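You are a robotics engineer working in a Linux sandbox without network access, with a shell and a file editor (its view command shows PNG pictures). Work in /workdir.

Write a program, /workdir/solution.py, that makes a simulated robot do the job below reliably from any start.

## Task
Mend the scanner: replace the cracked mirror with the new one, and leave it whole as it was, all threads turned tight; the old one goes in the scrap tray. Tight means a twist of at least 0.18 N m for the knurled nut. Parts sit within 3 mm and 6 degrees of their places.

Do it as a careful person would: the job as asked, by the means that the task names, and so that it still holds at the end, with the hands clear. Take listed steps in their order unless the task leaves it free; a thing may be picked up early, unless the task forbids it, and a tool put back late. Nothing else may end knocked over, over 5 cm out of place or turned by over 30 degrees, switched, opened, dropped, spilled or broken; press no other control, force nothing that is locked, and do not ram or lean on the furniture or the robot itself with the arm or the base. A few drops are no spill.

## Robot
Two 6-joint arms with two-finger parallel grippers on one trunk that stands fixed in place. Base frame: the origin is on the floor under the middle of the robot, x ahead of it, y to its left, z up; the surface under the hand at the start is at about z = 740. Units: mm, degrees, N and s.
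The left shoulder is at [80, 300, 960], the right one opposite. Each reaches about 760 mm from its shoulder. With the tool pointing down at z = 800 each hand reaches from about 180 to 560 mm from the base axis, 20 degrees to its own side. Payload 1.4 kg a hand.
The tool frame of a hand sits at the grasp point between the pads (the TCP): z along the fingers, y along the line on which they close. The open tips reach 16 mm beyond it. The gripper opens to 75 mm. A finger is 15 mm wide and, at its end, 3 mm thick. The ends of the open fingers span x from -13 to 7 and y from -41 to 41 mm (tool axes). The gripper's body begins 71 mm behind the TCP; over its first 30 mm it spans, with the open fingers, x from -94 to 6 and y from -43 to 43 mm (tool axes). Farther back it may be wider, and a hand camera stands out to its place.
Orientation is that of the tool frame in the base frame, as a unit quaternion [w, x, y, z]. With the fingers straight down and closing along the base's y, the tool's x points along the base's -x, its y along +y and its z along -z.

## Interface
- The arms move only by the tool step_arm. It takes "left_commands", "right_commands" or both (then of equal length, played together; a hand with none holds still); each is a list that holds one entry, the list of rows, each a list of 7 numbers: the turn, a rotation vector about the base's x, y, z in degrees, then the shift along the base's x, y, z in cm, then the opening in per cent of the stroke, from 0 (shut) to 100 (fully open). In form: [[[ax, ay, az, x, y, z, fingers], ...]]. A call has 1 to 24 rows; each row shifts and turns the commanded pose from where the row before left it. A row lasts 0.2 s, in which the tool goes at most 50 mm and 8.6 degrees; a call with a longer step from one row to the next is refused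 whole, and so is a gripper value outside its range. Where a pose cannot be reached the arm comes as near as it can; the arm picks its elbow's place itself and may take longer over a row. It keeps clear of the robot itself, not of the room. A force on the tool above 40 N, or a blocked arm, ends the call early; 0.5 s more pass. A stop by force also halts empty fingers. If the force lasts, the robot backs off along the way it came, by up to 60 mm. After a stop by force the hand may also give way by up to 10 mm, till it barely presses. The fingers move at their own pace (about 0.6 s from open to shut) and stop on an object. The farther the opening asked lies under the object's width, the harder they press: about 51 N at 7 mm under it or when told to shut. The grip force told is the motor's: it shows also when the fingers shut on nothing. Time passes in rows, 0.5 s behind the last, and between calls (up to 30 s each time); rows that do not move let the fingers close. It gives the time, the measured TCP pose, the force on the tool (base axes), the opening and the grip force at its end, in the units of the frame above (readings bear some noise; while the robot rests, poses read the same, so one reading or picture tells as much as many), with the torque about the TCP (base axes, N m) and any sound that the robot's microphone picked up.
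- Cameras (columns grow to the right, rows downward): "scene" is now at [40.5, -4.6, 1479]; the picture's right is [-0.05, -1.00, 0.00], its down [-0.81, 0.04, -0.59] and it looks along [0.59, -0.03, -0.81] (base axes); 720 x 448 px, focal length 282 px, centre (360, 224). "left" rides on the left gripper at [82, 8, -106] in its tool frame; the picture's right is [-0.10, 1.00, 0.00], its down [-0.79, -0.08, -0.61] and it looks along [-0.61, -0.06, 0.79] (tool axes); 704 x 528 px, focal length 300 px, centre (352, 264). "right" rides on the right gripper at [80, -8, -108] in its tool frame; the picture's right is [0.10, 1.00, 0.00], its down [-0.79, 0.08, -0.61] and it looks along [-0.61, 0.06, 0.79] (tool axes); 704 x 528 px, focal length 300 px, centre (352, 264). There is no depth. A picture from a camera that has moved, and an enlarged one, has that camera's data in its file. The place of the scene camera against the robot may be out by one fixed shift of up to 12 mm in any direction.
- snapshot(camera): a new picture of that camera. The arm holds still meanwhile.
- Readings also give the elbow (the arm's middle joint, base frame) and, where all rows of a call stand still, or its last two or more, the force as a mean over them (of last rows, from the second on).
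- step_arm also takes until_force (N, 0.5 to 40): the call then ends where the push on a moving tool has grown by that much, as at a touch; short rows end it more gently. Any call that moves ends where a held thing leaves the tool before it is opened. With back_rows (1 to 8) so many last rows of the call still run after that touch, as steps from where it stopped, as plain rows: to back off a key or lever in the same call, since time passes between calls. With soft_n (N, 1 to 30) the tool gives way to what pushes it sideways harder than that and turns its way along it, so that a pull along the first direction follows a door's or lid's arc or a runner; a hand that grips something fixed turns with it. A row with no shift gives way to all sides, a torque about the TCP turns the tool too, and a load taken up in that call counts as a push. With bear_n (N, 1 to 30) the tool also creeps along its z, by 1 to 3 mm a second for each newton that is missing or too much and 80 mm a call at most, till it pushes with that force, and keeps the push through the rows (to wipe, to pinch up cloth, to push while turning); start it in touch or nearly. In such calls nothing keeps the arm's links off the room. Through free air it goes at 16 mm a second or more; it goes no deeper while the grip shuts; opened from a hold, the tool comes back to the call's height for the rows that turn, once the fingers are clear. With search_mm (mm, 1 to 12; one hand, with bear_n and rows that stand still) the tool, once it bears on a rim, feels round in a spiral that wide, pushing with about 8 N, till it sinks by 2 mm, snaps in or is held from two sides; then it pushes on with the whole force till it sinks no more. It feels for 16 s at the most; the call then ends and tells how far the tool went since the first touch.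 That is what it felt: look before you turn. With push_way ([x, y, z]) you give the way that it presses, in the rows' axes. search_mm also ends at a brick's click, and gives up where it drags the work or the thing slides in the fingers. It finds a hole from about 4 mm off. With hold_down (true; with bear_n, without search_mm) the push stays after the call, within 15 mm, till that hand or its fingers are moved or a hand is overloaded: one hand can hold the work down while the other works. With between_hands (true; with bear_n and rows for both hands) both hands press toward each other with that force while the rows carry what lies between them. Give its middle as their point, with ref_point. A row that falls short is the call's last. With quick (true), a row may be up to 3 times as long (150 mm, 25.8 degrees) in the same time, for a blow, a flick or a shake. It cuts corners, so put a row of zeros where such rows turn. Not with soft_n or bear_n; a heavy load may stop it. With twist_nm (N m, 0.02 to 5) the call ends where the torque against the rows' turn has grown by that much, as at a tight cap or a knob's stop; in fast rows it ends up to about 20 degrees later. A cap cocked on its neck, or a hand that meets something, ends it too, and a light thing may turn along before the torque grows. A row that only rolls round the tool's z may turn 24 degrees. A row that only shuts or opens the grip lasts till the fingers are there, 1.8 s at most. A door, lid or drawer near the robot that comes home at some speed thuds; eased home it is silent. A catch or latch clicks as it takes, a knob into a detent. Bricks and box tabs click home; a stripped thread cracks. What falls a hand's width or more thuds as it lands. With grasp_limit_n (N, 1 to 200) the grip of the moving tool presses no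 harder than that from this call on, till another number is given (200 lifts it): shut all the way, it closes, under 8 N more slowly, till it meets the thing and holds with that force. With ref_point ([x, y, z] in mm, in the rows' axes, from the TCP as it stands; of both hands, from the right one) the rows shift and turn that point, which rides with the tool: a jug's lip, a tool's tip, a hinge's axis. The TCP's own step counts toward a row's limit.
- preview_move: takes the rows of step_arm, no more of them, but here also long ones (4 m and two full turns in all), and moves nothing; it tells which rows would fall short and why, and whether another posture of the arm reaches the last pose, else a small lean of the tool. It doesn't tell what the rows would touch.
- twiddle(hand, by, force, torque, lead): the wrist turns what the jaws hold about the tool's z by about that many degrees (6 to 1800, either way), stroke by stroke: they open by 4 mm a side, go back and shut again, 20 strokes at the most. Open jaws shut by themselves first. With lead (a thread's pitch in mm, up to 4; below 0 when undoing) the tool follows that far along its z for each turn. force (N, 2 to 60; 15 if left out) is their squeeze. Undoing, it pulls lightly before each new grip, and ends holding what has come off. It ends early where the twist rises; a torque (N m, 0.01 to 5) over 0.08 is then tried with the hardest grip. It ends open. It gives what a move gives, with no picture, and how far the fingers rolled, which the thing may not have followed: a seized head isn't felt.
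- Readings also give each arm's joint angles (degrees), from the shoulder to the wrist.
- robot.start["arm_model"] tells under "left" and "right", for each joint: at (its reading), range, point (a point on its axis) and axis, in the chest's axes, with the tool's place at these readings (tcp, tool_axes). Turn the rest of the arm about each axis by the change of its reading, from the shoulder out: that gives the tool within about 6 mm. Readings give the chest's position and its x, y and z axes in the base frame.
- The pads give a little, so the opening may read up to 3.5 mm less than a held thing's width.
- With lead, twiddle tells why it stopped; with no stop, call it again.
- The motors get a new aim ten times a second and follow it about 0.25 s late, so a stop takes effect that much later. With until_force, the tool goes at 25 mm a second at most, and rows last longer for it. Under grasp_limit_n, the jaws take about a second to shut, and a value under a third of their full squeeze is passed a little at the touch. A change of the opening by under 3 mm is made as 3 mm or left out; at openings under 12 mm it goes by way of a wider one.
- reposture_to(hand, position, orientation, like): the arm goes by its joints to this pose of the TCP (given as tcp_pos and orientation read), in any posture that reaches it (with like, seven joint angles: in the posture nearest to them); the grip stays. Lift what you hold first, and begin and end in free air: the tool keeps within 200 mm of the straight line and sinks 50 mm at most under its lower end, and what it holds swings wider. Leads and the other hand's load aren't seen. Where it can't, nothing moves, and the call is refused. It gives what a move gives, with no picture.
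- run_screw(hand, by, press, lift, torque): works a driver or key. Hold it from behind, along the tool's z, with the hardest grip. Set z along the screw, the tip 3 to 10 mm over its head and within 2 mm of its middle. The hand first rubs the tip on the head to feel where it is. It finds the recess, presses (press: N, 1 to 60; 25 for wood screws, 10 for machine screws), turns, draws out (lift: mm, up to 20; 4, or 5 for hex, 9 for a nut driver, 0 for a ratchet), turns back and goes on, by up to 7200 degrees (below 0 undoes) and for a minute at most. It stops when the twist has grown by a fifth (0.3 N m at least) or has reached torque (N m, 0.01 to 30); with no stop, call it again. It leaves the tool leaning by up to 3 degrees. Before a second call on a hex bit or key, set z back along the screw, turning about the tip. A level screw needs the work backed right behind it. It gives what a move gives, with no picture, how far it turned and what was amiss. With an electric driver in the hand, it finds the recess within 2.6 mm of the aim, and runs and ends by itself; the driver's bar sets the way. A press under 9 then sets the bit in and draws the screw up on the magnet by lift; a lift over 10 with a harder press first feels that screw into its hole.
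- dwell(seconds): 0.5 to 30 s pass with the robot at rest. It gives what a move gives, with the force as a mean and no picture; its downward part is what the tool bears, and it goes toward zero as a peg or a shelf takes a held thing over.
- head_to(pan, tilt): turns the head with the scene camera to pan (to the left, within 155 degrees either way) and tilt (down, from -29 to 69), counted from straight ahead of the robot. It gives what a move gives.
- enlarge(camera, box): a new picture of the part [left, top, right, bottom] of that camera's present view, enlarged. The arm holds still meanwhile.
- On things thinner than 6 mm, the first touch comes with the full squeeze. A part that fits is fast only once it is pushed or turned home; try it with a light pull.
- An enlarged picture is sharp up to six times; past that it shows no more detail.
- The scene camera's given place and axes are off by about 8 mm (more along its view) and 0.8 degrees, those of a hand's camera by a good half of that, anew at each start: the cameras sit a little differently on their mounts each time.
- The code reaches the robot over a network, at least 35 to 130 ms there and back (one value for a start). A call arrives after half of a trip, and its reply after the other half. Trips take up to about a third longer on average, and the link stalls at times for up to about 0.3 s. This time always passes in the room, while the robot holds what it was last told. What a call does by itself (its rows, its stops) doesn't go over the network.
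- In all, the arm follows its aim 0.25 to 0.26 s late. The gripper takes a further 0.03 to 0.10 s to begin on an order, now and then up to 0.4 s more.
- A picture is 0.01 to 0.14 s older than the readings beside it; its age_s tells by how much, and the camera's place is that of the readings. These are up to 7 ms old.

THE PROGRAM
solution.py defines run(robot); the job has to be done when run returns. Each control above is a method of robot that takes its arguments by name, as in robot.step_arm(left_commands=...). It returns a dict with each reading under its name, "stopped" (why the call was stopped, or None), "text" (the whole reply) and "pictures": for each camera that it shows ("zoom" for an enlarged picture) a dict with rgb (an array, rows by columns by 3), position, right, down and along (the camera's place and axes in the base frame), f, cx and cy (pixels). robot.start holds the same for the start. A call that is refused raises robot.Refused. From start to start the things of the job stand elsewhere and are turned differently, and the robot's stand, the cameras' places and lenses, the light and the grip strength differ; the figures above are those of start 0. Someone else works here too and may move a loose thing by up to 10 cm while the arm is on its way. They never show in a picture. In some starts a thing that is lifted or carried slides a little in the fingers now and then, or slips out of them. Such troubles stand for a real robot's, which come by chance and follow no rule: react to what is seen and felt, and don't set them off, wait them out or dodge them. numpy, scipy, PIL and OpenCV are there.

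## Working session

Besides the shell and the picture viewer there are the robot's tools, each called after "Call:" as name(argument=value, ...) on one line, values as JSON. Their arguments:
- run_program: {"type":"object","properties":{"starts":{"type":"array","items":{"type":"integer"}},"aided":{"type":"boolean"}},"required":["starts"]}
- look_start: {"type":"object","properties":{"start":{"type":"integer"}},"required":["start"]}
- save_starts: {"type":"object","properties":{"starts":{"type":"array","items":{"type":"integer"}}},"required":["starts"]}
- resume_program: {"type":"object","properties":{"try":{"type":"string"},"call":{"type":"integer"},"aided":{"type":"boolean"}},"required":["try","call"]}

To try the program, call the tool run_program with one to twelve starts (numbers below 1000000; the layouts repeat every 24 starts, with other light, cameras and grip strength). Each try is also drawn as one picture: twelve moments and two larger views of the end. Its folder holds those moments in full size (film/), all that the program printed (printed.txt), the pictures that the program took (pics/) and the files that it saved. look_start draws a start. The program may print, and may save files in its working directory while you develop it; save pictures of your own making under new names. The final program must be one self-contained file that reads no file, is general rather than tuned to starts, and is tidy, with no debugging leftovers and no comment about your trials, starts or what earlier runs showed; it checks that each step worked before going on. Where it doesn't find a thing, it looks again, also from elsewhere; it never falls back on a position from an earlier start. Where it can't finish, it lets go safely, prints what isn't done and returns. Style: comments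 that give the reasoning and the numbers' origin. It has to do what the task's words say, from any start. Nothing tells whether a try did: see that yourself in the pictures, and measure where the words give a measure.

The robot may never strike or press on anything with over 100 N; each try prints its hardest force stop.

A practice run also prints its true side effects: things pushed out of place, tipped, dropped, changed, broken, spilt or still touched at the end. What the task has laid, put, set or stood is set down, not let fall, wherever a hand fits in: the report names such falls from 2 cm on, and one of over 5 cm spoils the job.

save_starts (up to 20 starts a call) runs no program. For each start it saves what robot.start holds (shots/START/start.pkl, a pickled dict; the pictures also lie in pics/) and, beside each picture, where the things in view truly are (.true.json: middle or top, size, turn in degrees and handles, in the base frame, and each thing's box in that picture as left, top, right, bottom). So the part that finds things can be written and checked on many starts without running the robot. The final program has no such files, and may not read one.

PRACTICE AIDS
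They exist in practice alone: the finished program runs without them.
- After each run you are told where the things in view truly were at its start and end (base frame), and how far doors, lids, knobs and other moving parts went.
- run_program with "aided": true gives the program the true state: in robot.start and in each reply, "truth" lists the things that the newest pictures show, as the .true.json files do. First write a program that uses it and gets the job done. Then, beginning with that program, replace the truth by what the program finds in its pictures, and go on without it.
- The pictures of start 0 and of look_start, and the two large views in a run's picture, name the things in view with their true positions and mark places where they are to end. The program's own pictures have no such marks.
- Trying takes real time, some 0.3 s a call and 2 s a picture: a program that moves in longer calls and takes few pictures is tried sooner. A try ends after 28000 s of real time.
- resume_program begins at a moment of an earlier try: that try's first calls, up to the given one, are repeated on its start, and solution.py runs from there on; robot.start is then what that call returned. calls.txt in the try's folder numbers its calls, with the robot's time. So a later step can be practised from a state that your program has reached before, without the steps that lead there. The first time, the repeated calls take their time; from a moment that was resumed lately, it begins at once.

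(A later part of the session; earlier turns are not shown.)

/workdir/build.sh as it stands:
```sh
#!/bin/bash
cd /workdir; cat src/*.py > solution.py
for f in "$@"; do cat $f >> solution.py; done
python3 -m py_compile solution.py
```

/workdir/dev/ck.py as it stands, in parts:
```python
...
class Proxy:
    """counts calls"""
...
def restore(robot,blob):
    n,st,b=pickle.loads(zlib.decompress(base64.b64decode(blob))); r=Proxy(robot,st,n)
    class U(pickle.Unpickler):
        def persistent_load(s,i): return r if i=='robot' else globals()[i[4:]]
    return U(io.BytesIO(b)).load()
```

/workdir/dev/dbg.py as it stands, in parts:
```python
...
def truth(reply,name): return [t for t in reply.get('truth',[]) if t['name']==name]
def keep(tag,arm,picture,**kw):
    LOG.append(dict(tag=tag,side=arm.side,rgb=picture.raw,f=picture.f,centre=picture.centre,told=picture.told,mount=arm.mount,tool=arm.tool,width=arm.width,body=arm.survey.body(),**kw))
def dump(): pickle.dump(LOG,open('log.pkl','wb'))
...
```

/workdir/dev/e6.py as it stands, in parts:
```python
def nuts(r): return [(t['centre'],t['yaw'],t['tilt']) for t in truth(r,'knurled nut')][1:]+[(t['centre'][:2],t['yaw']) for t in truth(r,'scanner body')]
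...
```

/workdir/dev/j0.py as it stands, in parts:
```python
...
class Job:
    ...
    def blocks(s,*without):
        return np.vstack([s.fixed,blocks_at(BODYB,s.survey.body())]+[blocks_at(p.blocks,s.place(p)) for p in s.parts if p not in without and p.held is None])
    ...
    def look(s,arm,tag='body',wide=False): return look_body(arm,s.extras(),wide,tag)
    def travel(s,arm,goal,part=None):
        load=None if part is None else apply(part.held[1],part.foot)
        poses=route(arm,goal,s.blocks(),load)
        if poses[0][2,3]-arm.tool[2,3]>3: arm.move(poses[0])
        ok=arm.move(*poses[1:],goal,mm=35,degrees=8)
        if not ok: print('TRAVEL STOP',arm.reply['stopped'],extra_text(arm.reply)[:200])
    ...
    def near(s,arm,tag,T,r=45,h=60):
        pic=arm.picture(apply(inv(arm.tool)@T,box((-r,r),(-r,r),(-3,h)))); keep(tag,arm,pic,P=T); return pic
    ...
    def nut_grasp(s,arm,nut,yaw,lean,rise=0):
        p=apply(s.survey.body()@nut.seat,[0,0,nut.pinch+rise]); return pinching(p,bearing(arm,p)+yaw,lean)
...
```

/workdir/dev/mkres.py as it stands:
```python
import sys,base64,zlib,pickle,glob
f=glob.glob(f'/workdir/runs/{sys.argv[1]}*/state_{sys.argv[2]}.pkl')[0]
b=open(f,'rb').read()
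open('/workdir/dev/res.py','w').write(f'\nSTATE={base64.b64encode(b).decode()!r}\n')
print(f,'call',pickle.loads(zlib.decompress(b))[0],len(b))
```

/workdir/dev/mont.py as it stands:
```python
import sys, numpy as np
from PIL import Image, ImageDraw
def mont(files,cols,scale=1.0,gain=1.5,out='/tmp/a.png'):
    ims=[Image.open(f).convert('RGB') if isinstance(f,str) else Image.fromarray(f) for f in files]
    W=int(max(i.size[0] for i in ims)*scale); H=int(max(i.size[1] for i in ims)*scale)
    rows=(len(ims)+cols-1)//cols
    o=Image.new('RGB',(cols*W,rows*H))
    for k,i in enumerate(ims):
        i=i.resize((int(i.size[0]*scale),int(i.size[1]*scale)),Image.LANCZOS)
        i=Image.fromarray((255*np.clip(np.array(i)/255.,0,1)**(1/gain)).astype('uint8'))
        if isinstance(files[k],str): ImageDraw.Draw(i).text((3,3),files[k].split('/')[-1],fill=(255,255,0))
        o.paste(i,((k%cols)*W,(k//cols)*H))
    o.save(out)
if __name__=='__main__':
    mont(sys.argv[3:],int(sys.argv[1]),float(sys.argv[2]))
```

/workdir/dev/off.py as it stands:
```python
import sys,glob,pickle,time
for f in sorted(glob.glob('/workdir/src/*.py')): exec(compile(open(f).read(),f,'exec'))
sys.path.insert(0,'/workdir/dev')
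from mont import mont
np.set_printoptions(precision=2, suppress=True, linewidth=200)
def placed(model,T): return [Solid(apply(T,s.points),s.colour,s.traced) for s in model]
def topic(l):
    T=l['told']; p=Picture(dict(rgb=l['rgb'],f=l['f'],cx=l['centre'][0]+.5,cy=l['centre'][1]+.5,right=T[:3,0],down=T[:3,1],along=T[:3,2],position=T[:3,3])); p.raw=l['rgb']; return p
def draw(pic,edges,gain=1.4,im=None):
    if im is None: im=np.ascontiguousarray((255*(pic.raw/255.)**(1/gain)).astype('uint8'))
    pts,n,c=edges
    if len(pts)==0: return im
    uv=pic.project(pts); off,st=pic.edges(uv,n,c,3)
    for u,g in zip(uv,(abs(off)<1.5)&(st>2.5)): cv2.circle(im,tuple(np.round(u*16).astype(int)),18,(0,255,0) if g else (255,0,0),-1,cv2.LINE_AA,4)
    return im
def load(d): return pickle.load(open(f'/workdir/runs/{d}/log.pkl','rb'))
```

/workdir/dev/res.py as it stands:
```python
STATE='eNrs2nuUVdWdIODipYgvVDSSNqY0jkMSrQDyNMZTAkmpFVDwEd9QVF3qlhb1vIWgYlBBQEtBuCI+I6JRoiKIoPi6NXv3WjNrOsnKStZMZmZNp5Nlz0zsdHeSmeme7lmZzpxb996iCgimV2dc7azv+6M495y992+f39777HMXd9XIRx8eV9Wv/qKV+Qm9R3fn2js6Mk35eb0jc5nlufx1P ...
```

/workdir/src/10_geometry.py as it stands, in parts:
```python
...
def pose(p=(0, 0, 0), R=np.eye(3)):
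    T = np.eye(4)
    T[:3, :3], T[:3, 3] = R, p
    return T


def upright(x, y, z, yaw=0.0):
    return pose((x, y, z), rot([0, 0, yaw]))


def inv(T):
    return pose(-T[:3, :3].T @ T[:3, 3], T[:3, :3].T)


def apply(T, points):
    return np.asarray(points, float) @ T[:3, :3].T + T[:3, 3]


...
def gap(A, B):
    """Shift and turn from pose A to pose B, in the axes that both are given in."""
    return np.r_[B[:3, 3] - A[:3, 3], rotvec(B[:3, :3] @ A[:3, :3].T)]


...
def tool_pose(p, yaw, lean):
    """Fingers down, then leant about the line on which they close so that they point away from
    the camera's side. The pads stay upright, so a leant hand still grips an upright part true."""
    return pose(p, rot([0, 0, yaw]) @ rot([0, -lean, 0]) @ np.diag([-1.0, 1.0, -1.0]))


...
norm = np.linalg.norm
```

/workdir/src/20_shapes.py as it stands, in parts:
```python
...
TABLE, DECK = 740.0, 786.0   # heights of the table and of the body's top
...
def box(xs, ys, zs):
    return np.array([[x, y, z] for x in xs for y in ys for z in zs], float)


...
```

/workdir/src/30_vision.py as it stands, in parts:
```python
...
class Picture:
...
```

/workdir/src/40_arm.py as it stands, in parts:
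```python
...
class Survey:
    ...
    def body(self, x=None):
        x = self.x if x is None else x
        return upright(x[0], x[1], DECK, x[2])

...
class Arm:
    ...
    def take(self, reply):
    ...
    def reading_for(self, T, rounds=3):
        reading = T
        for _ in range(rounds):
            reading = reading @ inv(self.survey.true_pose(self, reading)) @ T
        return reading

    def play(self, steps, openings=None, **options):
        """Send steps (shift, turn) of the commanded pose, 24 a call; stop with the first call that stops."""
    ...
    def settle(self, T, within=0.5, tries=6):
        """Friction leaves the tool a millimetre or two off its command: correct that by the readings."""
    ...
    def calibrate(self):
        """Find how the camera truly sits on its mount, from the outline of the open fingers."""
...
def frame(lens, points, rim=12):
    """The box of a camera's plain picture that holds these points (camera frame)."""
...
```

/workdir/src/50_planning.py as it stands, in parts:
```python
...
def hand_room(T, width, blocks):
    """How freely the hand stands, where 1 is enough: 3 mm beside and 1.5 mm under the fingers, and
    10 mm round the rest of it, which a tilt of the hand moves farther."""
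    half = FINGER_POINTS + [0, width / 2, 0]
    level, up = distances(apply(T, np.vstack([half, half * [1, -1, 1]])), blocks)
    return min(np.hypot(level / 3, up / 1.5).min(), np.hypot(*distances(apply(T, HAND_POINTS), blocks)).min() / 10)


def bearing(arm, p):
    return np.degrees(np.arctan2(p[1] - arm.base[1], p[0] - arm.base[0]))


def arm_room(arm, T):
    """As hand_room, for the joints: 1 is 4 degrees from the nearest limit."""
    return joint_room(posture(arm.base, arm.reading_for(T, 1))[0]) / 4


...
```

```bash
cd /workdir; head -30 runs/010_start9/printed.txt | cut -c1-190
```

```text
over [ 0.68  0.58  0.37  0.28 -0.07  0.04] F [-0.1 -0.1 -0.3] Tz -0.04 w 25.9 23.6  132.1
down 12 [ 0.21 -0.26  7.47  0.26 -0.06 -0.05] F [0.8 0.5 1.9] Tz -0.01 w 25.9 23.7  133.3
down 9 [ 0.1   1.05  2.58  0.2  -0.15 -0.06] F [-0.2 -0.6  0.9] Tz 0.0 w 25.9 23.9  134.5
down 6 [-0.    1.25  0.23 -0.01  0.12  0.13] F [-2.6 -0.8 -1.7] Tz -0.07 w 25.8 23.1  135.5
down 4 [ 0.19  1.16 -0.56 -0.14 -0.06  0.11] F [1.9 0.2 7.7] Tz -0.04 w 25.8 22.9  136.5
stroke 0 [-0.48 -1.11 -1.22  1.16 -0.53  0.46] F [1.9 0.4 5.1] Tz 0.08 w 25.6 21.9  140.9
    [('sca', [382.0, -206.0, 800.0], -59.0, 0), ('knu', [409.0, -250.0, 859.0], -20.0, 0)]
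stroke 1 [-0.24  1.36 -0.69  0.77  0.07  0.44] F [-6.3 -1.7 -0.3] Tz 0.06 w 26.2 10.3  149.0
    [('sca', [382.0, -206.0, 800.0], -59.0, 0), ('knu', [409.0, -250.0, 859.0], 140.0, 0)]
stroke 2 [-0.36  1.99 -1.09  0.54  0.28  0.08] F [-3.  -0.3  0.2] Tz 0.12 w 26.2 12.8  158.7
    [('sca', [382.0, -206.0, 800.0], -58.0, 0), ('knu', [409.0, -250.0, 858.0], -59.0, 0)]
stroke 3 [-0.4   1.62  0.77  0.04 -0.13  0.7 ] F [2.4 1.  3.2] Tz 0.08 w 25.9 9.5  168.2
    [('sca', [382.0, -206.0, 800.0], -58.0, 0), ('knu', [409.0, -250.0, 858.0], 104.0, 0)]
stroke 4 [-0.25  0.57 -0.5   0.36  0.34  0.72] F [-2.  -0.2 -0.2] Tz 0.09 w 26.2 13.8  176.9
    [('sca', [382.0, -206.0, 800.0], -58.0, 0), ('knu', [409.0, -250.0, 857.0], -95.0, 0)]
stroke 5 [-0.55  2.09  0.13  0.69  0.03  0.78] F [ 3.9  0.4 -0.3] Tz 0.09 w 26.1 11.6  187.2
    [('sca', [382.0, -206.0, 800.0], -58.0, 0), ('knu', [409.0, -250.0, 856.0], 68.0, 0)]
stroke 6 [-0.23  1.07 -0.97  0.54  0.33  0.65] F [-6.  -1.   0.3] Tz 0.09 w 25.9 11.4  196.1
    [('sca', [382.0, -206.0, 800.0], -58.0, 0), ('knu', [409.0, -250.0, 856.0], -133.0, 0)]
stroke 7 [-0.21 -0.46  0.08  0.59  0.42  0.72] F [-6.7 -1.3  0.1] Tz 0.07 w 26.2 13.3  205.0
    [('sca', [382.0, -206.0, 800.0], -58.0, 0), ('knu', [409.0, -250.0, 855.0], 29.0, 0)]
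stroke 8 [-0.13 -0.03 -0.15  0.29  0.06  0.43] F [ 5.4 -0.1  4. ] Tz 0.09 w 25.9 10.0  212.5
    [('sca', [382.0, -206.0, 800.0], -58.0, 0), ('knu', [409.0, -250.0, 855.0], -166.0, 0)]
stroke 9 [-0.21  0.45  0.38  0.77 -0.09  0.55] F [-6.5 -2.  -0.7] Tz 0.11 w 26.2 13.6  223.1
    [('sca', [382.0, -206.0, 800.0], -58.0, 0), ('knu', [409.0, -250.0, 854.0], -5.0, 0)]
stroke 10 [-0.15  2.3   0.34  0.6   0.49  1.2 ] F [ 3.  -1.2  1.5] Tz 0.18 w 25.9 10.1  233.0
    [('sca', [382.0, -206.0, 800.0], -58.0, 0), ('knu', [409.0, -250.0, 854.0], 166.0, 0)]
stroke 11 [  0.27  -3.14  -1.24  -0.72   0.13 169.59] F [-3.5 -0.6 -0.5] Tz -0.1 w 25.9 12.2 stopped in row 5 (right hand): the torque grew by the amount asked; th 239.0
    [('sca', [382.0, -206.0, 800.0], -58.0, 0), ('knu', [409.0, -250.0, 854.0], 159.0, 0)]
== checkpoint snug call 123 t 242.0
```

```bash
cd /workdir
cat > dev/e9.py <<'E'
def run(robot):
    try: main(restore(robot,STATE))
    finally: dump()
def main(job):
    a=job.arms['right']; robot=job.robot; nut=job.nuts[0]; a.take(robot.dwell(seconds=.5)); A=100; lean=15
    G=lambda y,h=0:job.nut_grasp(a,nut,y,lean,h)
    def tr():
        r=robot.snapshot(camera='right'); return [(t['name'][:3],t['centre'],t['yaw']) for t in r['truth'] if t['name']=='scanner body' or t['name']=='knurled nut' and norm(t['centre'][:2]-G(0)[:2,3])<30]
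    def st(tag,T): print(tag,'%.1f'%gap(T,a.tool)[5],'F',a.force,'T',a.torque,'w',a.width,a.reply['right_grasp_force'],(a.reply['stopped'] or '')[:70])
    a.play([np.zeros(6)]*4,[0]*4); st('grip',G(A))
    for k in range(1,21):
        s=gap(a.reading_for(G(A-4*k+4)),a.reading_for(G(A-4*k))); a.play([s/2,s/2]); st('cmd %d'%(-4*k),G(A))
        if k%3==0: print('   ',tr())
        if abs(a.torque[2])>0.8: break
    a.play([np.zeros(6)]*3,[38]*3); st('open',G(A)); print('   ',tr())
    for k in range(21,25):
        s=gap(a.reading_for(G(A-4*k+4)),a.reading_for(G(A-4*k))); a.play([s/2,s/2]); st('free %d'%(-4*k),G(A))
    a.settle(G(0)); a.play([np.zeros(6)]*4,[0]*4); st('grip',G(0))
    for k in range(1,13):
        s=gap(a.reading_for(G(4*k-4)),a.reading_for(G(4*k))); a.play([s/2,s/2]); st('undo %d'%(4*k),G(0))
        if k%3==0: print('   ',tr())
E
python3 dev/mkres.py 010 snug; ./build.sh dev/dbg.py dev/ck.py dev/j0.py dev/res.py dev/e9.py; head -3 runs/010_start9/calls.txt; grep -n "^12[234] " runs/010_start9/calls.txt
```

```text
/workdir/runs/010_start9/state_snug.pkl call 123 26308
1 3.2 s step_arm
2 4.8 s step_arm
3 4.9 s enlarge
122:122 242.0 s step_arm
123:123 242.1 s snapshot
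124:124 243.7 s step_arm
```

Call:
resume_program(try="010_start9", call=123, aided=true)

```text
start 9: the program ran to its end; ended at 293 s after 57 calls; force stops 0; side effects: scan nut is still touched; picture: runs/011_start9/film.png
truly, at the start (base frame, mm): scanner body middle [382.0, -205.0, 800.0], turned -58.0 degrees; mirror middle [575.0, -216.0, 764.0], turned 86.0 degrees; light shield middle [382.0, -205.0, 795.0], turned -58.0 degrees; scanner window middle [382.0, -205.0, 812.0], turned -58.0 degrees; laser head middle [382.0, -205.0, 854.0], turned -58.0 degrees; knurled nut middle [355.0, -161.0, 854.0], turned -58.0 degrees; knurled nut middle [410.0, -249.0, 854.0], turned -58.0 degrees; cracked mirror middle [382.0, -205.0, 810.0], turned -58.0 degrees; scan scrap top [478.0, -16.0, 744.0], turned -112.0 degrees; scrap tray middle [478.0, -16.0, 755.0], turned -112.0 degrees
truly, at the end (base frame, mm): scanner body middle [389.0, -198.0, 800.0], turned -75.0 degrees; mirror middle [575.0, -216.0, 764.0], turned 86.0 degrees; light shield middle [388.0, -199.0, 795.0], turned -76.0 degrees; scanner window middle [388.0, -199.0, 812.0], turned -75.0 degrees; laser head middle [389.0, -198.0, 854.0], turned -75.0 degrees; knurled nut middle [375.0, -148.0, 854.0], turned -75.0 degrees; knurled nut middle [402.0, -249.0, 854.0], turned 117.0 degrees; cracked mirror middle [389.0, -199.0, 810.0], turned -76.0 degrees; scan scrap top [478.0, -16.0, 744.0], turned -112.0 degrees; scrap tray middle [478.0, -16.0, 755.0], turned -112.0 degrees; leaflet middle [727.0, -115.0, 873.0], turned -94.0 degrees
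[-0.1   0.11  0.17] w 25.2 60.3 
    [('sca', [382.0, -205.0, 800.0], -61.0), ('knu', [407.0, -251.0, 854.0], 134.0)]
cmd -52 -49.5 F [1.4 1.4 0.2] T [-0.05 -0.2   0.32] w 25.1 60.3 
cmd -56 -51.9 F [ 2.9  1.  -0.1] T [-0.19 -0.19  0.57] w 25.1 59.6 
cmd -60 -56.4 F [2.1 0.5 0. ] T [ 0.12 -0.07  0.57] w 25.2 59.8 
    [('sca', [382.0, -205.0, 800.0], -62.0), ('knu', [407.0, -251.0, 854.0], 130.0)]
cmd -64 -60.9 F [7.2 0.5 0.2] T [-0.16  0.2   0.46] w 25.3 59.6 
cmd -68 -63.9 F [-2.1 -0.4  0.6] T [-0.03 -0.26  0.55] w 25.3 60.3 
cmd -72 -68.8 F [ 0.3  0.2 -0.5] T [-0.06 -0.13  0.44] w 25.3 59.8 
    [('sca', [387.0, -200.0, 800.0], -72.0), ('knu', [403.0, -250.0, 854.0], 119.0)]
cmd -76 -73.6 F [-3.2  1.9  0.3] T [-0.45 -0.2   0.29] w 25.3 59.4 
cmd -80 -77.2 F [ 1.1 -0.5  0.1] T [ 0.09 -0.24  0.4 ] w 25.3 60.1 
open -79.2 F [ 0.08  0.35 -0.46] T [-0.01  0.02  0.06] w 38.2 0.0 
    [('sca', [392.0, -197.0, 800.0], -79.0), ('knu', [402.0, -248.0, 854.0], 111.0)]
free -84 -83.6 F [ 2.   0.2 -1. ] T [0.   0.05 0.05] w 38.2 0.1 
free -88 -87.6 F [-2.4 -0.8 -0.5] T [ 0.09 -0.02  0.08] w 38.2 0.0 
free -92 -91.5 F [-0.3 -1.   0.3] T [0.01 0.01 0.02] w 38.2 0.0 
free -96 -95.5 F [-2.9  0.2  1.1] T [0.05 0.03 0.04] w 38.2 0.1 
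grip -0.3 F [0.53 0.59 0.51] T [-0.06 -0.06  0.01] w 25.1 60.4 
undo 4 1.2 F [-2.5  2.5 -0.2] T [-0.4   0.08 -0.44] w 25.1 60.0 
undo 8 5.1 F [2.5 2.9 0.4] T [-0.28  0.09 -0.57] w 24.9 59.5 
undo 12 9.2 F [5.4 4.1 2. ] T [-0.39  0.24 -0.47] w 24.8 60.3 
    [('sca', [388.0, -197.0, 800.0], -75.0), ('knu', [402.0, -247.0, 854.0], 117.0)]
undo 16 13.6 F [ 0.5  2.1 -0.3] T [-0.19  0.07 -0.38] w 24.8 60.1 
undo 20 19.6 F [-4.5  2.3 -0.1] T [-0.11  0.04 -0.03] w 23.2 59.8 
undo 24 23.0 F [-1.2  2.1  0.5] T [-0.11 -0.07 -0.23] w 22.9 60.2 
    [('sca', [388.0, -198.0, 800.0], -74.0), ('knu', [402.0, -247.0, 854.0], 118.0)]
undo 28 26.5 F [-3.9  3.9 -0.3] T [-0.07 -0.02 -0.26] w 22.6 59.5 
undo 32 32.2 F [-0.6  0.1  0.1] T [ 0.09 -0.07  0.01] w 0.0 42.8 stopped in row 2 (right hand): the held thing left the tool; the comma
undo 36 35.7 F [-3.4  0.8 -0.6] T [-0.04 -0.08 -0.05] w 0.0 42.6 
    [('sca', [389.0, -198.0, 800.0], -75.0), ('knu', [402.0, -249.0, 854.0], 117.0)]
undo 40 39.8 F [-4.4  0.6  1.2] T [-0.02 -0.04 -0.05] w 0.0 42.0 
undo 44 43.8 F [-3.  -0.2  1. ] T [-0.03 -0.09 -0.06] w 0.0 42.1 
undo 48 47.5 F [ 5.3  1.3 -0.7] T [-0.08  0.05 -0.08] w 0.0 42.3 
    [('sca', [389.0, -198.0, 800.0], -75.0), ('knu', [402.0, -249.0, 854.0], 117.0)]
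```

```bash
cd /workdir; head -19 runs/011_start9/printed.txt | cut -c1-190
```

```text
grip -0.1 F [1.11 0.7  0.2 ] T [ 0.04 -0.3  -0.02] w 25.3 60.3 
cmd -4 -2.2 F [ 3.6 -0.5  0.1] T [0.09 0.12 0.2 ] w 25.3 60.0 
cmd -8 -5.9 F [ 3.1 -0.1  1. ] T [0.03 0.17 0.3 ] w 25.3 60.1 
cmd -12 -9.9 F [ 5.2 -0.4  0.3] T [0.11 0.16 0.3 ] w 25.3 60.0 
    [('sca', [382.0, -206.0, 800.0], -58.0), ('knu', [409.0, -250.0, 854.0], 149.0)]
cmd -16 -13.3 F [ 5.8 -0.5  1.1] T [ 0.26 -0.22  0.53] w 25.3 60.2 
cmd -20 -17.6 F [-6.5  0.3 -0.1] T [-0.23 -0.47  0.33] w 25.3 60.0 
cmd -24 -20.8 F [ 4.8 -0.2  3.3] T [0.01 0.1  0.52] w 25.3 59.7 
    [('sca', [382.0, -205.0, 800.0], -59.0), ('knu', [409.0, -250.0, 854.0], 139.0)]
cmd -28 -24.3 F [3.6 0.  1.1] T [-0.14 -0.08  0.52] w 25.3 59.6 
cmd -32 -28.5 F [-3.1  0.3  0.3] T [-0.13 -0.21  0.43] w 25.6 59.6 
cmd -36 -32.9 F [-3.6 -0.5 -0.2] T [ 0.04 -0.21  0.39] w 25.6 59.9 
    [('sca', [382.0, -205.0, 800.0], -61.0), ('knu', [407.0, -251.0, 854.0], 134.0)]
cmd -40 -37.4 F [-3.6 -0.8  0.3] T [-0.04 -0.12  0.33] w 25.6 59.9 
cmd -44 -42.1 F [-0.4 -0.2 -0.3] T [ 0.   -0.06  0.22] w 25.5 59.9 
cmd -48 -46.3 F [6.2 1.  0.3] T [-0.1   0.11  0.17] w 25.2 60.3 
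    [('sca', [382.0, -205.0, 800.0], -61.0), ('knu', [407.0, -251.0, 854.0], 134.0)]
cmd -52 -49.5 F [1.4 1.4 0.2] T [-0.05 -0.2   0.32] w 25.1 60.3 
cmd -56 -51.9 F [ 2.9  1.  -0.1] T [-0.19 -0.19  0.57] w 25.1 59.6 
```

```bash
cd /workdir
cat > dev/e10.py <<'E'
def run(robot):
    try: main(Proxy(robot))
    finally: dump()
def aside(arm):
    b=arm.sign*65; return tool_pose(np.r_[arm.base[:2]+260*np.array([np.cos(np.radians(b)),np.sin(np.radians(b))]),990],b,0)
def viewpoint(job,arm,c,turn,distance):
    bl=job.blocks()
    for back in range(distance,distance+250,30):
        for lean in (15,25,35,45):
            T=tool_pose(c,bearing(arm,c)+turn,lean)@pose((0,0,-back))
            if arm_room(arm,T)>1 and hand_room(T,75,bl)>3: return T
def main(robot):
    job=Job(robot); S=job.survey; a=job.arms['right']; l=job.arms['left']
    t=truth(robot.start,'scanner body')[0]; S.x[:3]=[*t['centre'][:2],t['yaw']]; c=np.r_[t['centre'][:2],800]
    job.new.T=upright(0,0,0)
    for arm in (a,l): job.travel(arm,aside(arm))
    r=robot.head_to(pan=-10,tilt=53); print(list(r['pictures']))
    r=robot.snapshot(camera='scene'); lens=r['pictures']['scene']; sc=Picture(lens); keep('scene',a,sc,truth=r['truth'])
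    def zoom(tag,pts): keep(tag,a,Picture(robot.enlarge(camera='scene',box=frame(lens,apply(inv(sc.told),pts)))['pictures']['zoom']))
    zoom('table',box((250,760),(-650,400),(740,)))
    m=truth(r,'mirror')[0]; job.new.T=upright(*m['centre'][:2],TABLE,m['yaw'])
    t=truth(r,'scrap tray')[0]; job.tray=upright(*t['centre'][:2],TABLE,t['yaw'])
    zoom('zbody',c+box((-90,90),(-90,90),(-60,70))); zoom('zmirror',apply(job.new.T,box((-50,50),(-50,50),(0,50))))
    for k,dy in enumerate((0,45,-45)):
        job.travel(a,viewpoint(job,a,c,dy,130))
        if k==0: f=a.calibrate(); print('calib',f.share)
        job.look(a,wide=k<2)
    off=S.body()[:2,3]-c[:2]; job.new.T[:2,3]+=off; job.tray[:2,3]+=off
    for dy,d in ((0,130),(60,70),(-60,70)):
        T=viewpoint(job,a,apply(job.new.T,[0,0,24]),dy,d)
        if T is None: continue
        job.travel(a,T); job.near(a,'new',job.new.T,140 if d>100 else 40)
    job.travel(a,viewpoint(job,a,apply(job.tray,[0,0,24]),0,110)); job.near(a,'tray',job.tray,100,30)
E
./build.sh dev/dbg.py dev/ck.py dev/j0.py dev/e10.py
```

```text
(no output)
```

Call:
run_program(starts=[24,25,26,27,28,29,30,31,32,33,34,35], aided=true)

```text
start 24: the program crashed; ended at 12 s after 6 calls; force stops 0; side effects: none; picture: runs/012_start24/film.png
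truly, at the start (base frame, mm): scanner body middle [504.0, -289.0, 800.0], turned -83.0 degrees; mirror middle [650.0, -280.0, 764.0], turned 129.0 degrees; light shield middle [504.0, -289.0, 795.0], turned -83.0 degrees; scanner window middle [504.0, -289.0, 812.0], turned -83.0 degrees; laser head middle [504.0, -289.0, 854.0], turned -83.0 degrees; knurled nut middle [498.0, -238.0, 854.0], turned -83.0 degrees; knurled nut middle [511.0, -341.0, 854.0], turned -83.0 degrees; cracked mirror middle [504.0, -289.0, 810.0], turned -83.0 degrees; scan scrap top [562.0, -98.0, 744.0], turned -106.0 degrees; scrap tray middle [562.0, -98.0, 755.0], turned -106.0 degrees
truly, at the end (base frame, mm): scanner body middle [504.0, -289.0, 800.0], turned -83.0 degrees; mirror middle [650.0, -280.0, 764.0], turned 129.0 degrees; light shield middle [504.0, -289.0, 795.0], turned -83.0 degrees; scanner window middle [504.0, -289.0, 812.0], turned -83.0 degrees; laser head middle [504.0, -289.0, 854.0], turned -83.0 degrees; knurled nut middle [498.0, -238.0, 854.0], turned -83.0 degrees; knurled nut middle [511.0, -341.0, 854.0], turned -83.0 degrees; cracked mirror middle [504.0, -289.0, 810.0], turned -83.0 degrees; scan scrap top [562.0, -98.0, 744.0], turned -106.0 degrees
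[]
Traceback (most recent call last):
  File "solution.py", line 828, in run
    try: main(Proxy(robot))
         ~~~~^^^^^^^^^^^^^^
  File "solution.py", line 848, in main
    t=truth(r,'scrap tray')[0]; job.tray=upright(*t['centre'][:2],TABLE,t['yaw'])
      ~~~~~~~~~~~~~~~~~~~~~^^^
IndexError: list index out of range

start 25: the program crashed; ended at 13 s after 6 calls; force stops 0; side effects: none; picture: runs/012_start25/film.png
truly, at the start (base frame, mm): scanner body middle [495.0, -231.0, 800.0], turned -82.0 degrees; mirror middle [653.0, -197.0, 764.0], turned -175.0 degrees; light shield middle [495.0, -231.0, 795.0], turned -82.0 degrees; scanner window middle [495.0, -231.0, 812.0], turned -82.0 degrees; laser head middle [495.0, -231.0, 854.0], turned -82.0 degrees; knurled nut middle [487.0, -179.0, 854.0], turned -82.0 degrees; knurled nut middle [502.0, -282.0, 854.0], turned -82.0 degrees; cracked mirror middle [495.0, -231.0, 810.0], turned -82.0 degrees; scan scrap top [526.0, -19.0, 744.0], turned 65.0 degrees; scrap tray middle [526.0, -19.0, 755.0], turned 65.0 degrees
truly, at the end (base frame, mm): scanner body middle [495.0, -231.0, 800.0], turned -82.0 degrees; mirror middle [653.0, -197.0, 764.0], turned -175.0 degrees; light shield middle [495.0, -231.0, 795.0], turned -82.0 degrees; scanner window middle [495.0, -231.0, 812.0], turned -82.0 degrees; laser head middle [495.0, -231.0, 854.0], turned -82.0 degrees; knurled nut middle [487.0, -179.0, 854.0], turned -82.0 degrees; knurled nut middle [502.0, -282.0, 854.0], turned -82.0 degrees; cracked mirror middle [495.0, -231.0, 810.0], turned -82.0 degrees; scan scrap top [526.0, -19.0, 744.0], turned 65.0 degrees
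[]
Traceback (most recent call last):
  File "solution.py", line 828, in run
    try: main(Proxy(robot))
         ~~~~^^^^^^^^^^^^^^
  File "solution.py", line 848, in main
    t=truth(r,'scrap tray')[0]; job.tray=upright(*t['centre'][:2],TABLE,t['yaw'])
      ~~~~~~~~~~~~~~~~~~~~~^^^
IndexError: list index out of range

start 26: the program crashed; ended at 13 s after 6 calls; force stops 0; side effects: none; picture: runs/012_start26/film.png
truly, at the start (base frame, mm): scanner body middle [450.0, -145.0, 800.0], turned -102.0 degrees; mirror middle [603.0, -217.0, 764.0], turned 120.0 degrees; light shield middle [450.0, -145.0, 795.0], turned -102.0 degrees; scanner window middle [450.0, -145.0, 812.0], turned -102.0 degrees; laser head middle [450.0, -145.0, 854.0], turned -102.0 degrees; knurled nut middle [461.0, -94.0, 854.0], turned -102.0 degrees; knurled nut middle [439.0, -196.0, 854.0], turned -102.0 degrees; cracked mirror middle [450.0, -145.0, 810.0], turned -102.0 degrees; scan scrap top [499.0, 53.0, 744.0], turned -57.0 degrees; scrap tray middle [499.0, 53.0, 755.0], turned -57.0 degrees
truly, at the end (base frame, mm): scanner body middle [450.0, -145.0, 800.0], turned -102.0 degrees; mirror middle [603.0, -217.0, 764.0], turned 120.0 degrees; light shield middle [450.0, -145.0, 795.0], turned -102.0 degrees; scanner window middle [450.0, -145.0, 812.0], turned -102.0 degrees; laser head middle [450.0, -145.0, 854.0], turned -102.0 degrees; knurled nut middle [461.0, -94.0, 854.0], turned -102.0 degrees; knurled nut middle [439.0, -196.0, 854.0], turned -102.0 degrees; cracked mirror middle [450.0, -145.0, 810.0], turned -102.0 degrees; scan scrap top [499.0, 53.0, 744.0], turned -57.0 degrees
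[]
Traceback (most recent call last):
  File "solution.py", line 828, in run
    try: main(Proxy(robot))
         ~~~~^^^^^^^^^^^^^^
  File "solution.py", line 848, in main
    t=truth(r,'scrap tray')[0]; job.tray=upright(*t['centre'][:2],TABLE,t['yaw'])
      ~~~~~~~~~~~~~~~~~~~~~^^^
IndexError: list index out of range

start 27: the program crashed; ended at 12 s after 6 calls; force stops 0; side effects: none; picture: runs/012_start27/film.png
truly, at the start (base frame, mm): scanner body middle [537.0, -282.0, 800.0], turned -125.0 degrees; mirror middle [576.0, -426.0, 764.0], turned 16.0 degrees; light shield middle [537.0, -282.0, 795.0], turned -125.0 degrees; scanner window middle [537.0, -282.0, 812.0], turned -125.0 degrees; laser head middle [537.0, -282.0, 854.0], turned -125.0 degrees; knurled nut middle [566.0, -239.0, 854.0], turned -125.0 degrees; knurled nut middle [507.0, -325.0, 854.0], turned -125.0 degrees; cracked mirror middle [537.0, -282.0, 810.0], turned -125.0 degrees; scan scrap top [511.0, 47.0, 744.0], turned -86.0 degrees; scrap tray middle [511.0, 47.0, 755.0], turned -86.0 degrees
truly, at the end (base frame, mm): scanner body middle [537.0, -282.0, 800.0], turned -125.0 degrees; mirror middle [576.0, -426.0, 764.0], turned 16.0 degrees; light shield middle [537.0, -282.0, 795.0], turned -125.0 degrees; scanner window middle [537.0, -282.0, 812.0], turned -125.0 degrees; laser head middle [537.0, -282.0, 854.0], turned -125.0 degrees; knurled nut middle [566.0, -239.0, 854.0], turned -125.0 degrees; knurled nut middle [507.0, -325.0, 854.0], turned -125.0 degrees; cracked mirror middle [537.0, -282.0, 810.0], turned -125.0 degrees; scan scrap top [511.0, 47.0, 744.0], turned -86.0 degrees
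[]
Traceback (most recent call last):
  File "solution.py", line 828, in run
    try: main(Proxy(robot))
         ~~~~^^^^^^^^^^^^^^
  File "solution.py", line 848, in main
    t=truth(r,'scrap tray')[0]; job.tray=upright(*t['centre'][:2],TABLE,t['yaw'])
      ~~~~~~~~~~~~~~~~~~~~~^^^
IndexError: list index out of range

start 28: the program crashed; ended at 13 s after 5 calls; force stops 0; side effects: none; picture: runs/012_start28/film.png
truly, at the start (base frame, mm): scanner body middle [461.0, -65.0, 800.0], turned -95.0 degrees; mirror middle [575.0, -60.0, 764.0], turned -149.0 degrees; light shield middle [461.0, -65.0, 795.0], turned -95.0 degrees; scanner window middle [461.0, -65.0, 812.0], turned -95.0 degrees; laser head middle [461.0, -65.0, 854.0], turned -95.0 degrees; knurled nut middle [465.0, -14.0, 854.0], turned -95.0 degrees; knurled nut middle [456.0, -117.0, 854.0], turned -95.0 degrees; cracked mirror middle [461.0, -65.0, 810.0], turned -95.0 degrees; scan scrap top [552.0, 259.0, 744.0], turned -91.0 degrees; scrap tray middle [552.0, 259.0, 755.0], turned -91.0 degrees
truly, at the end (base frame, mm): scanner body middle [461.0, -65.0, 800.0], turned -95.0 degrees; mirror middle [575.0, -60.0, 764.0], turned -149.0 degrees; light shield middle [461.0, -65.0, 795.0], turned -95.0 degrees; scanner window middle [461.0, -65.0, 812.0], turned -95.0 degrees; laser head middle [461.0, -65.0, 854.0], turned -95.0 degrees; knurled nut middle [465.0, -14.0, 854.0], turned -95.0 degrees; knurled nut middle [456.0, -117.0, 854.0], turned -95.0 degrees; cracked mirror middle [461.0, -65.0, 810.0], turned -95.0 degrees; scan scrap top [552.0, 259.0, 744.0], turned -91.0 degrees
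[]
Traceback (most recent call last):
  File "solution.py", line 828, in run
    try: main(Proxy(robot))
         ~~~~^^^^^^^^^^^^^^
  File "solution.py", line 848, in main
    t=truth(r,'scrap tray')[0]; job.tray=upright(*t['centre'][:2],TABLE,t['yaw'])
      ~~~~~~~~~~~~~~~~~~~~~^^^
IndexError: list index out of range

start 29: the program crashed; ended at 13 s after 6 calls; force stops 0; side effects: none; picture: runs/012_start29/film.png
truly, at the start (base frame, mm): scanner body middle [487.0, 30.0, 800.0], turned -178.0 degrees; mirror middle [520.0, -178.0, 764.0], turned 131.0 degrees; light shield middle [487.0, 30.0, 795.0], turned -178.0 degrees; scanner window middle [487.0, 30.0, 812.0], turned -178.0 degrees; laser head middle [487.0, 30.0, 854.0], turned -178.0 degrees; knurled nut middle [539.0, 32.0, 854.0], turned -178.0 degrees; knurled nut middle [435.0, 29.0, 854.0], turned -178.0 degrees; cracked mirror middle [487.0, 30.0, 810.0], turned -178.0 degrees; scan scrap top [607.0, 251.0, 744.0], turned -64.0 degrees; scrap tray middle [607.0, 251.0, 755.0], turned -64.0 degrees
truly, at the end (base frame, mm): scanner body middle [487.0, 30.0, 800.0], turned -178.0 degrees; mirror middle [520.0, -178.0, 764.0], turned 131.0 degrees; light shield middle [487.0, 30.0, 795.0], turned -178.0 degrees; scanner window middle [487.0, 30.0, 812.0], turned -178.0 degrees; laser head middle [487.0, 30.0, 854.0], turned -178.0 degrees; knurled nut middle [539.0, 32.0, 854.0], turned -178.0 degrees; knurled nut middle [435.0, 29.0, 854.0], turned -178.0 degrees; scan scrap top [607.0, 251.0, 744.0], turned -64.0 degrees
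[]
Traceback (most recent call last):
  File "solution.py", line 828, in run
    try: main(Proxy(robot))
         ~~~~^^^^^^^^^^^^^^
  File "solution.py", line 848, in main
    t=truth(r,'scrap tray')[0]; job.tray=upright(*t['centre'][:2],TABLE,t['yaw'])
      ~~~~~~~~~~~~~~~~~~~~~^^^
IndexError: list index out of range

start 30: the program crashed; ended at 9 s after 5 calls; force stops 0; side effects: none; picture: runs/012_start30/film.png
truly, at the start (base frame, mm): scanner body middle [464.0, -395.0, 800.0], turned -168.0 degrees; mirror middle [430.0, -524.0, 764.0], turned 161.0 degrees; light shield middle [464.0, -395.0, 795.0], turned -168.0 degrees; scanner window middle [464.0, -395.0, 812.0], turned -168.0 degrees; laser head middle [464.0, -395.0, 854.0], turned -168.0 degrees; knurled nut middle [514.0, -385.0, 854.0], turned -168.0 degrees; knurled nut middle [413.0, -406.0, 854.0], turned -168.0 degrees; cracked mirror middle [464.0, -395.0, 810.0], turned -168.0 degrees; scan scrap top [429.0, -161.0, 744.0], turned -65.0 degrees
truly, at the end (base frame, mm): scanner body middle [464.0, -395.0, 800.0], turned -168.0 degrees; mirror middle [430.0, -524.0, 764.0], turned 161.0 degrees; light shield middle [464.0, -395.0, 795.0], turned -168.0 degrees; scanner window middle [464.0, -395.0, 812.0], turned -168.0 degrees; laser head middle [464.0, -395.0, 854.0], turned -168.0 degrees; knurled nut middle [514.0, -385.0, 854.0], turned -168.0 degrees; knurled nut middle [413.0, -406.0, 854.0], turned -168.0 degrees; cracked mirror middle [464.0, -395.0, 810.0], turned -168.0 degrees; scan scrap top [429.0, -161.0, 744.0], turned -65.0 degrees
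[]
Traceback (most recent call last):
  File "solution.py", line 828, in run
    try: main(Proxy(robot))
         ~~~~^^^^^^^^^^^^^^
  File "solution.py", line 848, in main
    t=truth(r,'scrap tray')[0]; job.tray=upright(*t['centre'][:2],TABLE,t['yaw'])
      ~~~~~~~~~~~~~~~~~~~~~^^^
IndexError: list index out of range

start 31: the program crashed; ended at 13 s after 6 calls; force stops 0; side effects: none; picture: runs/012_start31/film.png
truly, at the start (base frame, mm): scanner body middle [488.0, -70.0, 800.0], turned -22.0 degrees; mirror middle [474.0, -222.0, 764.0], turned -27.0 degrees; light shield middle [488.0, -70.0, 795.0], turned -22.0 degrees; scanner window middle [488.0, -70.0, 812.0], turned -22.0 degrees; laser head middle [488.0, -70.0, 854.0], turned -22.0 degrees; knurled nut middle [440.0, -50.0, 854.0], turned -22.0 degrees; knurled nut middle [536.0, -89.0, 854.0], turned -22.0 degrees; cracked mirror middle [488.0, -70.0, 810.0], turned -22.0 degrees; scan scrap top [538.0, 96.0, 744.0], turned -81.0 degrees; scrap tray middle [538.0, 96.0, 755.0], turned -81.0 degrees
truly, at the end (base frame, mm): scanner body middle [488.0, -70.0, 800.0], turned -22.0 degrees; mirror middle [474.0, -222.0, 764.0], turned -27.0 degrees; light shield middle [488.0, -70.0, 795.0], turned -22.0 degrees; scanner window middle [488.0, -70.0, 812.0], turned -22.0 degrees; laser head middle [488.0, -70.0, 854.0], turned -22.0 degrees; knurled nut middle [440.0, -50.0, 854.0], turned -22.0 degrees; knurled nut middle [536.0, -89.0, 854.0], turned -22.0 degrees; scan scrap top [538.0, 96.0, 744.0], turned -81.0 degrees
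[]
Traceback (most recent call last):
  File "solution.py", line 828, in run
    try: main(Proxy(robot))
         ~~~~^^^^^^^^^^^^^^
  File "solution.py", line 848, in main
    t=truth(r,'scrap tray')[0]; job.tray=upright(*t['centre'][:2],TABLE,t['yaw'])
      ~~~~~~~~~~~~~~~~~~~~~^^^
IndexError: list index out of range

start 32: the program crashed; ended at 13 s after 6 calls; force stops 0; side effects: none; picture: runs/012_start32/film.png
truly, at the start (base frame, mm): scanner body middle [467.0, -108.0, 800.0], turned -25.0 degrees; mirror middle [439.0, -379.0, 764.0], turned -60.0 degrees; light shield middle [467.0, -108.0, 795.0], turned -25.0 degrees; scanner window middle [467.0, -108.0, 812.0], turned -25.0 degrees; laser head middle [467.0, -108.0, 854.0], turned -25.0 degrees; knurled nut middle [420.0, -86.0, 854.0], turned -25.0 degrees; knurled nut middle [514.0, -130.0, 854.0], turned -25.0 degrees; cracked mirror middle [467.0, -108.0, 810.0], turned -25.0 degrees; scan scrap top [427.0, 132.0, 744.0], turned -120.0 degrees; scrap tray middle [427.0, 132.0, 755.0], turned -120.0 degrees
truly, at the end (base frame, mm): scanner body middle [467.0, -108.0, 800.0], turned -25.0 degrees; mirror middle [439.0, -379.0, 764.0], turned -60.0 degrees; light shield middle [467.0, -108.0, 795.0], turned -25.0 degrees; scanner window middle [467.0, -108.0, 812.0], turned -25.0 degrees; laser head middle [467.0, -108.0, 854.0], turned -25.0 degrees; knurled nut middle [420.0, -86.0, 854.0], turned -25.0 degrees; knurled nut middle [514.0, -130.0, 854.0], turned -25.0 degrees; scan scrap top [427.0, 132.0, 744.0], turned -120.0 degrees
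[]
Traceback (most recent call last):
  File "solution.py", line 828, in run
    try: main(Proxy(robot))
         ~~~~^^^^^^^^^^^^^^
  File "solution.py", line 848, in main
    t=truth(r,'scrap tray')[0]; job.tray=upright(*t['centre'][:2],TABLE,t['yaw'])
      ~~~~~~~~~~~~~~~~~~~~~^^^
IndexError: list index out of range

start 33: the program crashed; ended at 12 s after 6 calls; force stops 0; side effects: none; picture: runs/012_start33/film.png
truly, at the start (base frame, mm): scanner body middle [382.0, -205.0, 800.0], turned -58.0 degrees; mirror middle [575.0, -216.0, 764.0], turned 86.0 degrees; light shield middle [382.0, -205.0, 795.0], turned -58.0 degrees; scanner window middle [382.0, -205.0, 812.0], turned -58.0 degrees; laser head middle [382.0, -205.0, 854.0], turned -58.0 degrees; knurled nut middle [355.0, -160.0, 854.0], turned -58.0 degrees; knurled nut middle [410.0, -249.0, 854.0], turned -58.0 degrees; cracked mirror middle [382.0, -205.0, 810.0], turned -58.0 degrees; scan scrap top [478.0, -15.0, 744.0], turned -112.0 degrees; scrap tray middle [478.0, -15.0, 755.0], turned -112.0 degrees
truly, at the end (base frame, mm): scanner body middle [382.0, -205.0, 800.0], turned -58.0 degrees; mirror middle [575.0, -216.0, 764.0], turned 86.0 degrees; light shield middle [382.0, -205.0, 795.0], turned -58.0 degrees; scanner window middle [382.0, -205.0, 812.0], turned -58.0 degrees; laser head middle [382.0, -205.0, 854.0], turned -58.0 degrees; knurled nut middle [355.0, -160.0, 854.0], turned -58.0 degrees; knurled nut middle [410.0, -249.0, 854.0], turned -58.0 degrees; scan scrap top [478.0, -15.0, 744.0], turned -112.0 degrees
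[]
Traceback (most recent call last):
  File "solution.py", line 828, in run
    try: main(Proxy(robot))
         ~~~~^^^^^^^^^^^^^^
  File "solution.py", line 848, in main
    t=truth(r,'scrap tray')[0]; job.tray=upright(*t['centre'][:2],TABLE,t['yaw'])
      ~~~~~~~~~~~~~~~~~~~~~^^^
IndexError: list index out of range

start 34: the program crashed; ended at 13 s after 6 calls; force stops 0; side effects: none; picture: runs/012_start34/film.png
truly, at the start (base frame, mm): scanner body middle [377.0, -111.0, 800.0], turned -137.0 degrees; mirror middle [583.0, -148.0, 764.0], turned -54.0 degrees; light shield middle [377.0, -111.0, 795.0], turned -137.0 degrees; scanner window middle [377.0, -111.0, 812.0], turned -137.0 degrees; laser head middle [377.0, -111.0, 854.0], turned -137.0 degrees; knurled nut middle [415.0, -75.0, 854.0], turned -137.0 degrees; knurled nut middle [339.0, -146.0, 854.0], turned -137.0 degrees; cracked mirror middle [377.0, -111.0, 810.0], turned -137.0 degrees; scan scrap top [458.0, 92.0, 744.0], turned 104.0 degrees; scrap tray middle [458.0, 92.0, 755.0], turned 104.0 degrees
truly, at the end (base frame, mm): scanner body middle [377.0, -111.0, 800.0], turned -137.0 degrees; mirror middle [583.0, -148.0, 764.0], turned -54.0 degrees; light shield middle [377.0, -111.0, 795.0], turned -137.0 degrees; scanner window middle [377.0, -111.0, 812.0], turned -137.0 degrees; laser head middle [377.0, -111.0, 854.0], turned -137.0 degrees; knurled nut middle [415.0, -75.0, 854.0], turned -137.0 degrees; knurled nut middle [339.0, -146.0, 854.0], turned -137.0 degrees; cracked mirror middle [377.0, -111.0, 810.0], turned -137.0 degrees; scan scrap top [458.0, 92.0, 744.0], turned 104.0 degrees
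[]
Traceback (most recent call last):
  File "solution.py", line 828, in run
    try: main(Proxy(robot))
         ~~~~^^^^^^^^^^^^^^
  File "solution.py", line 848, in main
    t=truth(r,'scrap tray')[0]; job.tray=upright(*t['centre'][:2],TABLE,t['yaw'])
      ~~~~~~~~~~~~~~~~~~~~~^^^
IndexError: list index out of range

start 35: the program crashed; ended at 8 s after 5 calls; force stops 0; side effects: none; picture: runs/012_start35/film.png
truly, at the start (base frame, mm): scanner body middle [506.0, -284.0, 800.0], turned -119.0 degrees; mirror middle [342.0, -141.0, 764.0], turned -120.0 degrees; light shield middle [506.0, -284.0, 795.0], turned -119.0 degrees; scanner window middle [506.0, -284.0, 812.0], turned -119.0 degrees; laser head middle [506.0, -284.0, 854.0], turned -119.0 degrees; knurled nut middle [531.0, -238.0, 854.0], turned -119.0 degrees; knurled nut middle [480.0, -329.0, 854.0], turned -119.0 degrees; cracked mirror middle [506.0, -284.0, 810.0], turned -119.0 degrees; scan scrap top [516.0, 6.0, 744.0], turned 2.0 degrees; scrap tray middle [516.0, 6.0, 755.0], turned 2.0 degrees
truly, at the end (base frame, mm): scanner body middle [506.0, -284.0, 800.0], turned -119.0 degrees; mirror middle [342.0, -141.0, 764.0], turned -120.0 degrees; light shield middle [506.0, -284.0, 795.0], turned -119.0 degrees; scanner window middle [506.0, -284.0, 812.0], turned -119.0 degrees; laser head middle [506.0, -284.0, 854.0], turned -119.0 degrees; knurled nut middle [531.0, -238.0, 854.0], turned -119.0 degrees; knurled nut middle [480.0, -329.0, 854.0], turned -119.0 degrees; cracked mirror middle [506.0, -284.0, 810.0], turned -119.0 degrees; scan scrap top [516.0, 6.0, 744.0], turned 2.0 degrees
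[]
Traceback (most recent call last):
  File "solution.py", line 828, in run
    try: main(Proxy(robot))
         ~~~~^^^^^^^^^^^^^^
  File "solution.py", line 848, in main
    t=truth(r,'scrap tray')[0]; job.tray=upright(*t['centre'][:2],TABLE,t['yaw'])
      ~~~~~~~~~~~~~~~~~~~~~^^^
IndexError: list index out of range
```

```bash
cd /workdir && sed -i "s/t=truth(r,'scrap tray')\[0\]; job.tray=upright(\*t\['centre'\]\[:2\]/t=truth(r,'scan scrap')[0]; job.tray=upright(*t['top'][:2]/" dev/e10.py && ./build.sh dev/dbg.py dev/ck.py dev/j0.py dev/e10.py; python3 - <<'E'
exec(open('/workdir/dev/off.py').read())
mont([load(f'012_start{k}')[0]['rgb'] for k in range(24,36)],3,0.8,1.3)
E
```

```text
(no output)
```

Call:
run_program(starts=[24], aided=true)

```text
start 24: the program ran to its end; ended at 45 s after 25 calls; force stops 0; side effects: none; picture: runs/013_start24/film.png
truly, at the start (base frame, mm): scanner body middle [504.0, -289.0, 800.0], turned -83.0 degrees; mirror middle [650.0, -280.0, 764.0], turned 129.0 degrees; light shield middle [504.0, -289.0, 795.0], turned -83.0 degrees; scanner window middle [504.0, -289.0, 812.0], turned -83.0 degrees; laser head middle [504.0, -289.0, 854.0], turned -83.0 degrees; knurled nut middle [498.0, -238.0, 854.0], turned -83.0 degrees; knurled nut middle [511.0, -341.0, 854.0], turned -83.0 degrees; cracked mirror middle [504.0, -289.0, 810.0], turned -83.0 degrees; scan scrap top [562.0, -98.0, 744.0], turned -106.0 degrees; scrap tray middle [562.0, -98.0, 755.0], turned -106.0 degrees
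truly, at the end (base frame, mm): scanner body middle [504.0, -289.0, 800.0], turned -83.0 degrees; mirror middle [650.0, -280.0, 764.0], turned 129.0 degrees; light shield middle [504.0, -289.0, 795.0], turned -83.0 degrees; scanner window middle [504.0, -289.0, 812.0], turned -83.0 degrees; laser head middle [504.0, -289.0, 854.0], turned -83.0 degrees; knurled nut middle [498.0, -238.0, 854.0], turned -83.0 degrees; knurled nut middle [511.0, -341.0, 854.0], turned -83.0 degrees; cracked mirror middle [504.0, -289.0, 810.0], turned -83.0 degrees; scan scrap top [562.0, -98.0, 744.0], turned -106.0 degrees; scrap tray middle [562.0, -98.0, 755.0], turned -106.0 degrees; leaflet middle [835.0, -186.0, 873.0], turned -92.0 degrees
[]
calib 0.9473684210526315
  body 245 0.96 innov [ 5.12  2.36  0.99  0.48 -2.4   1.51] body [ 502.15 -282.43  -81.18]
  body 231 0.96 innov [ 0.14 -0.36  0.27  0.11  0.15  0.05] body [ 501.53 -282.95  -81.22]
  body 284 0.99 innov [-1.53 -0.35 -0.4  -0.25 -0.15  0.12] body [ 500.75 -282.19  -81.59]
```

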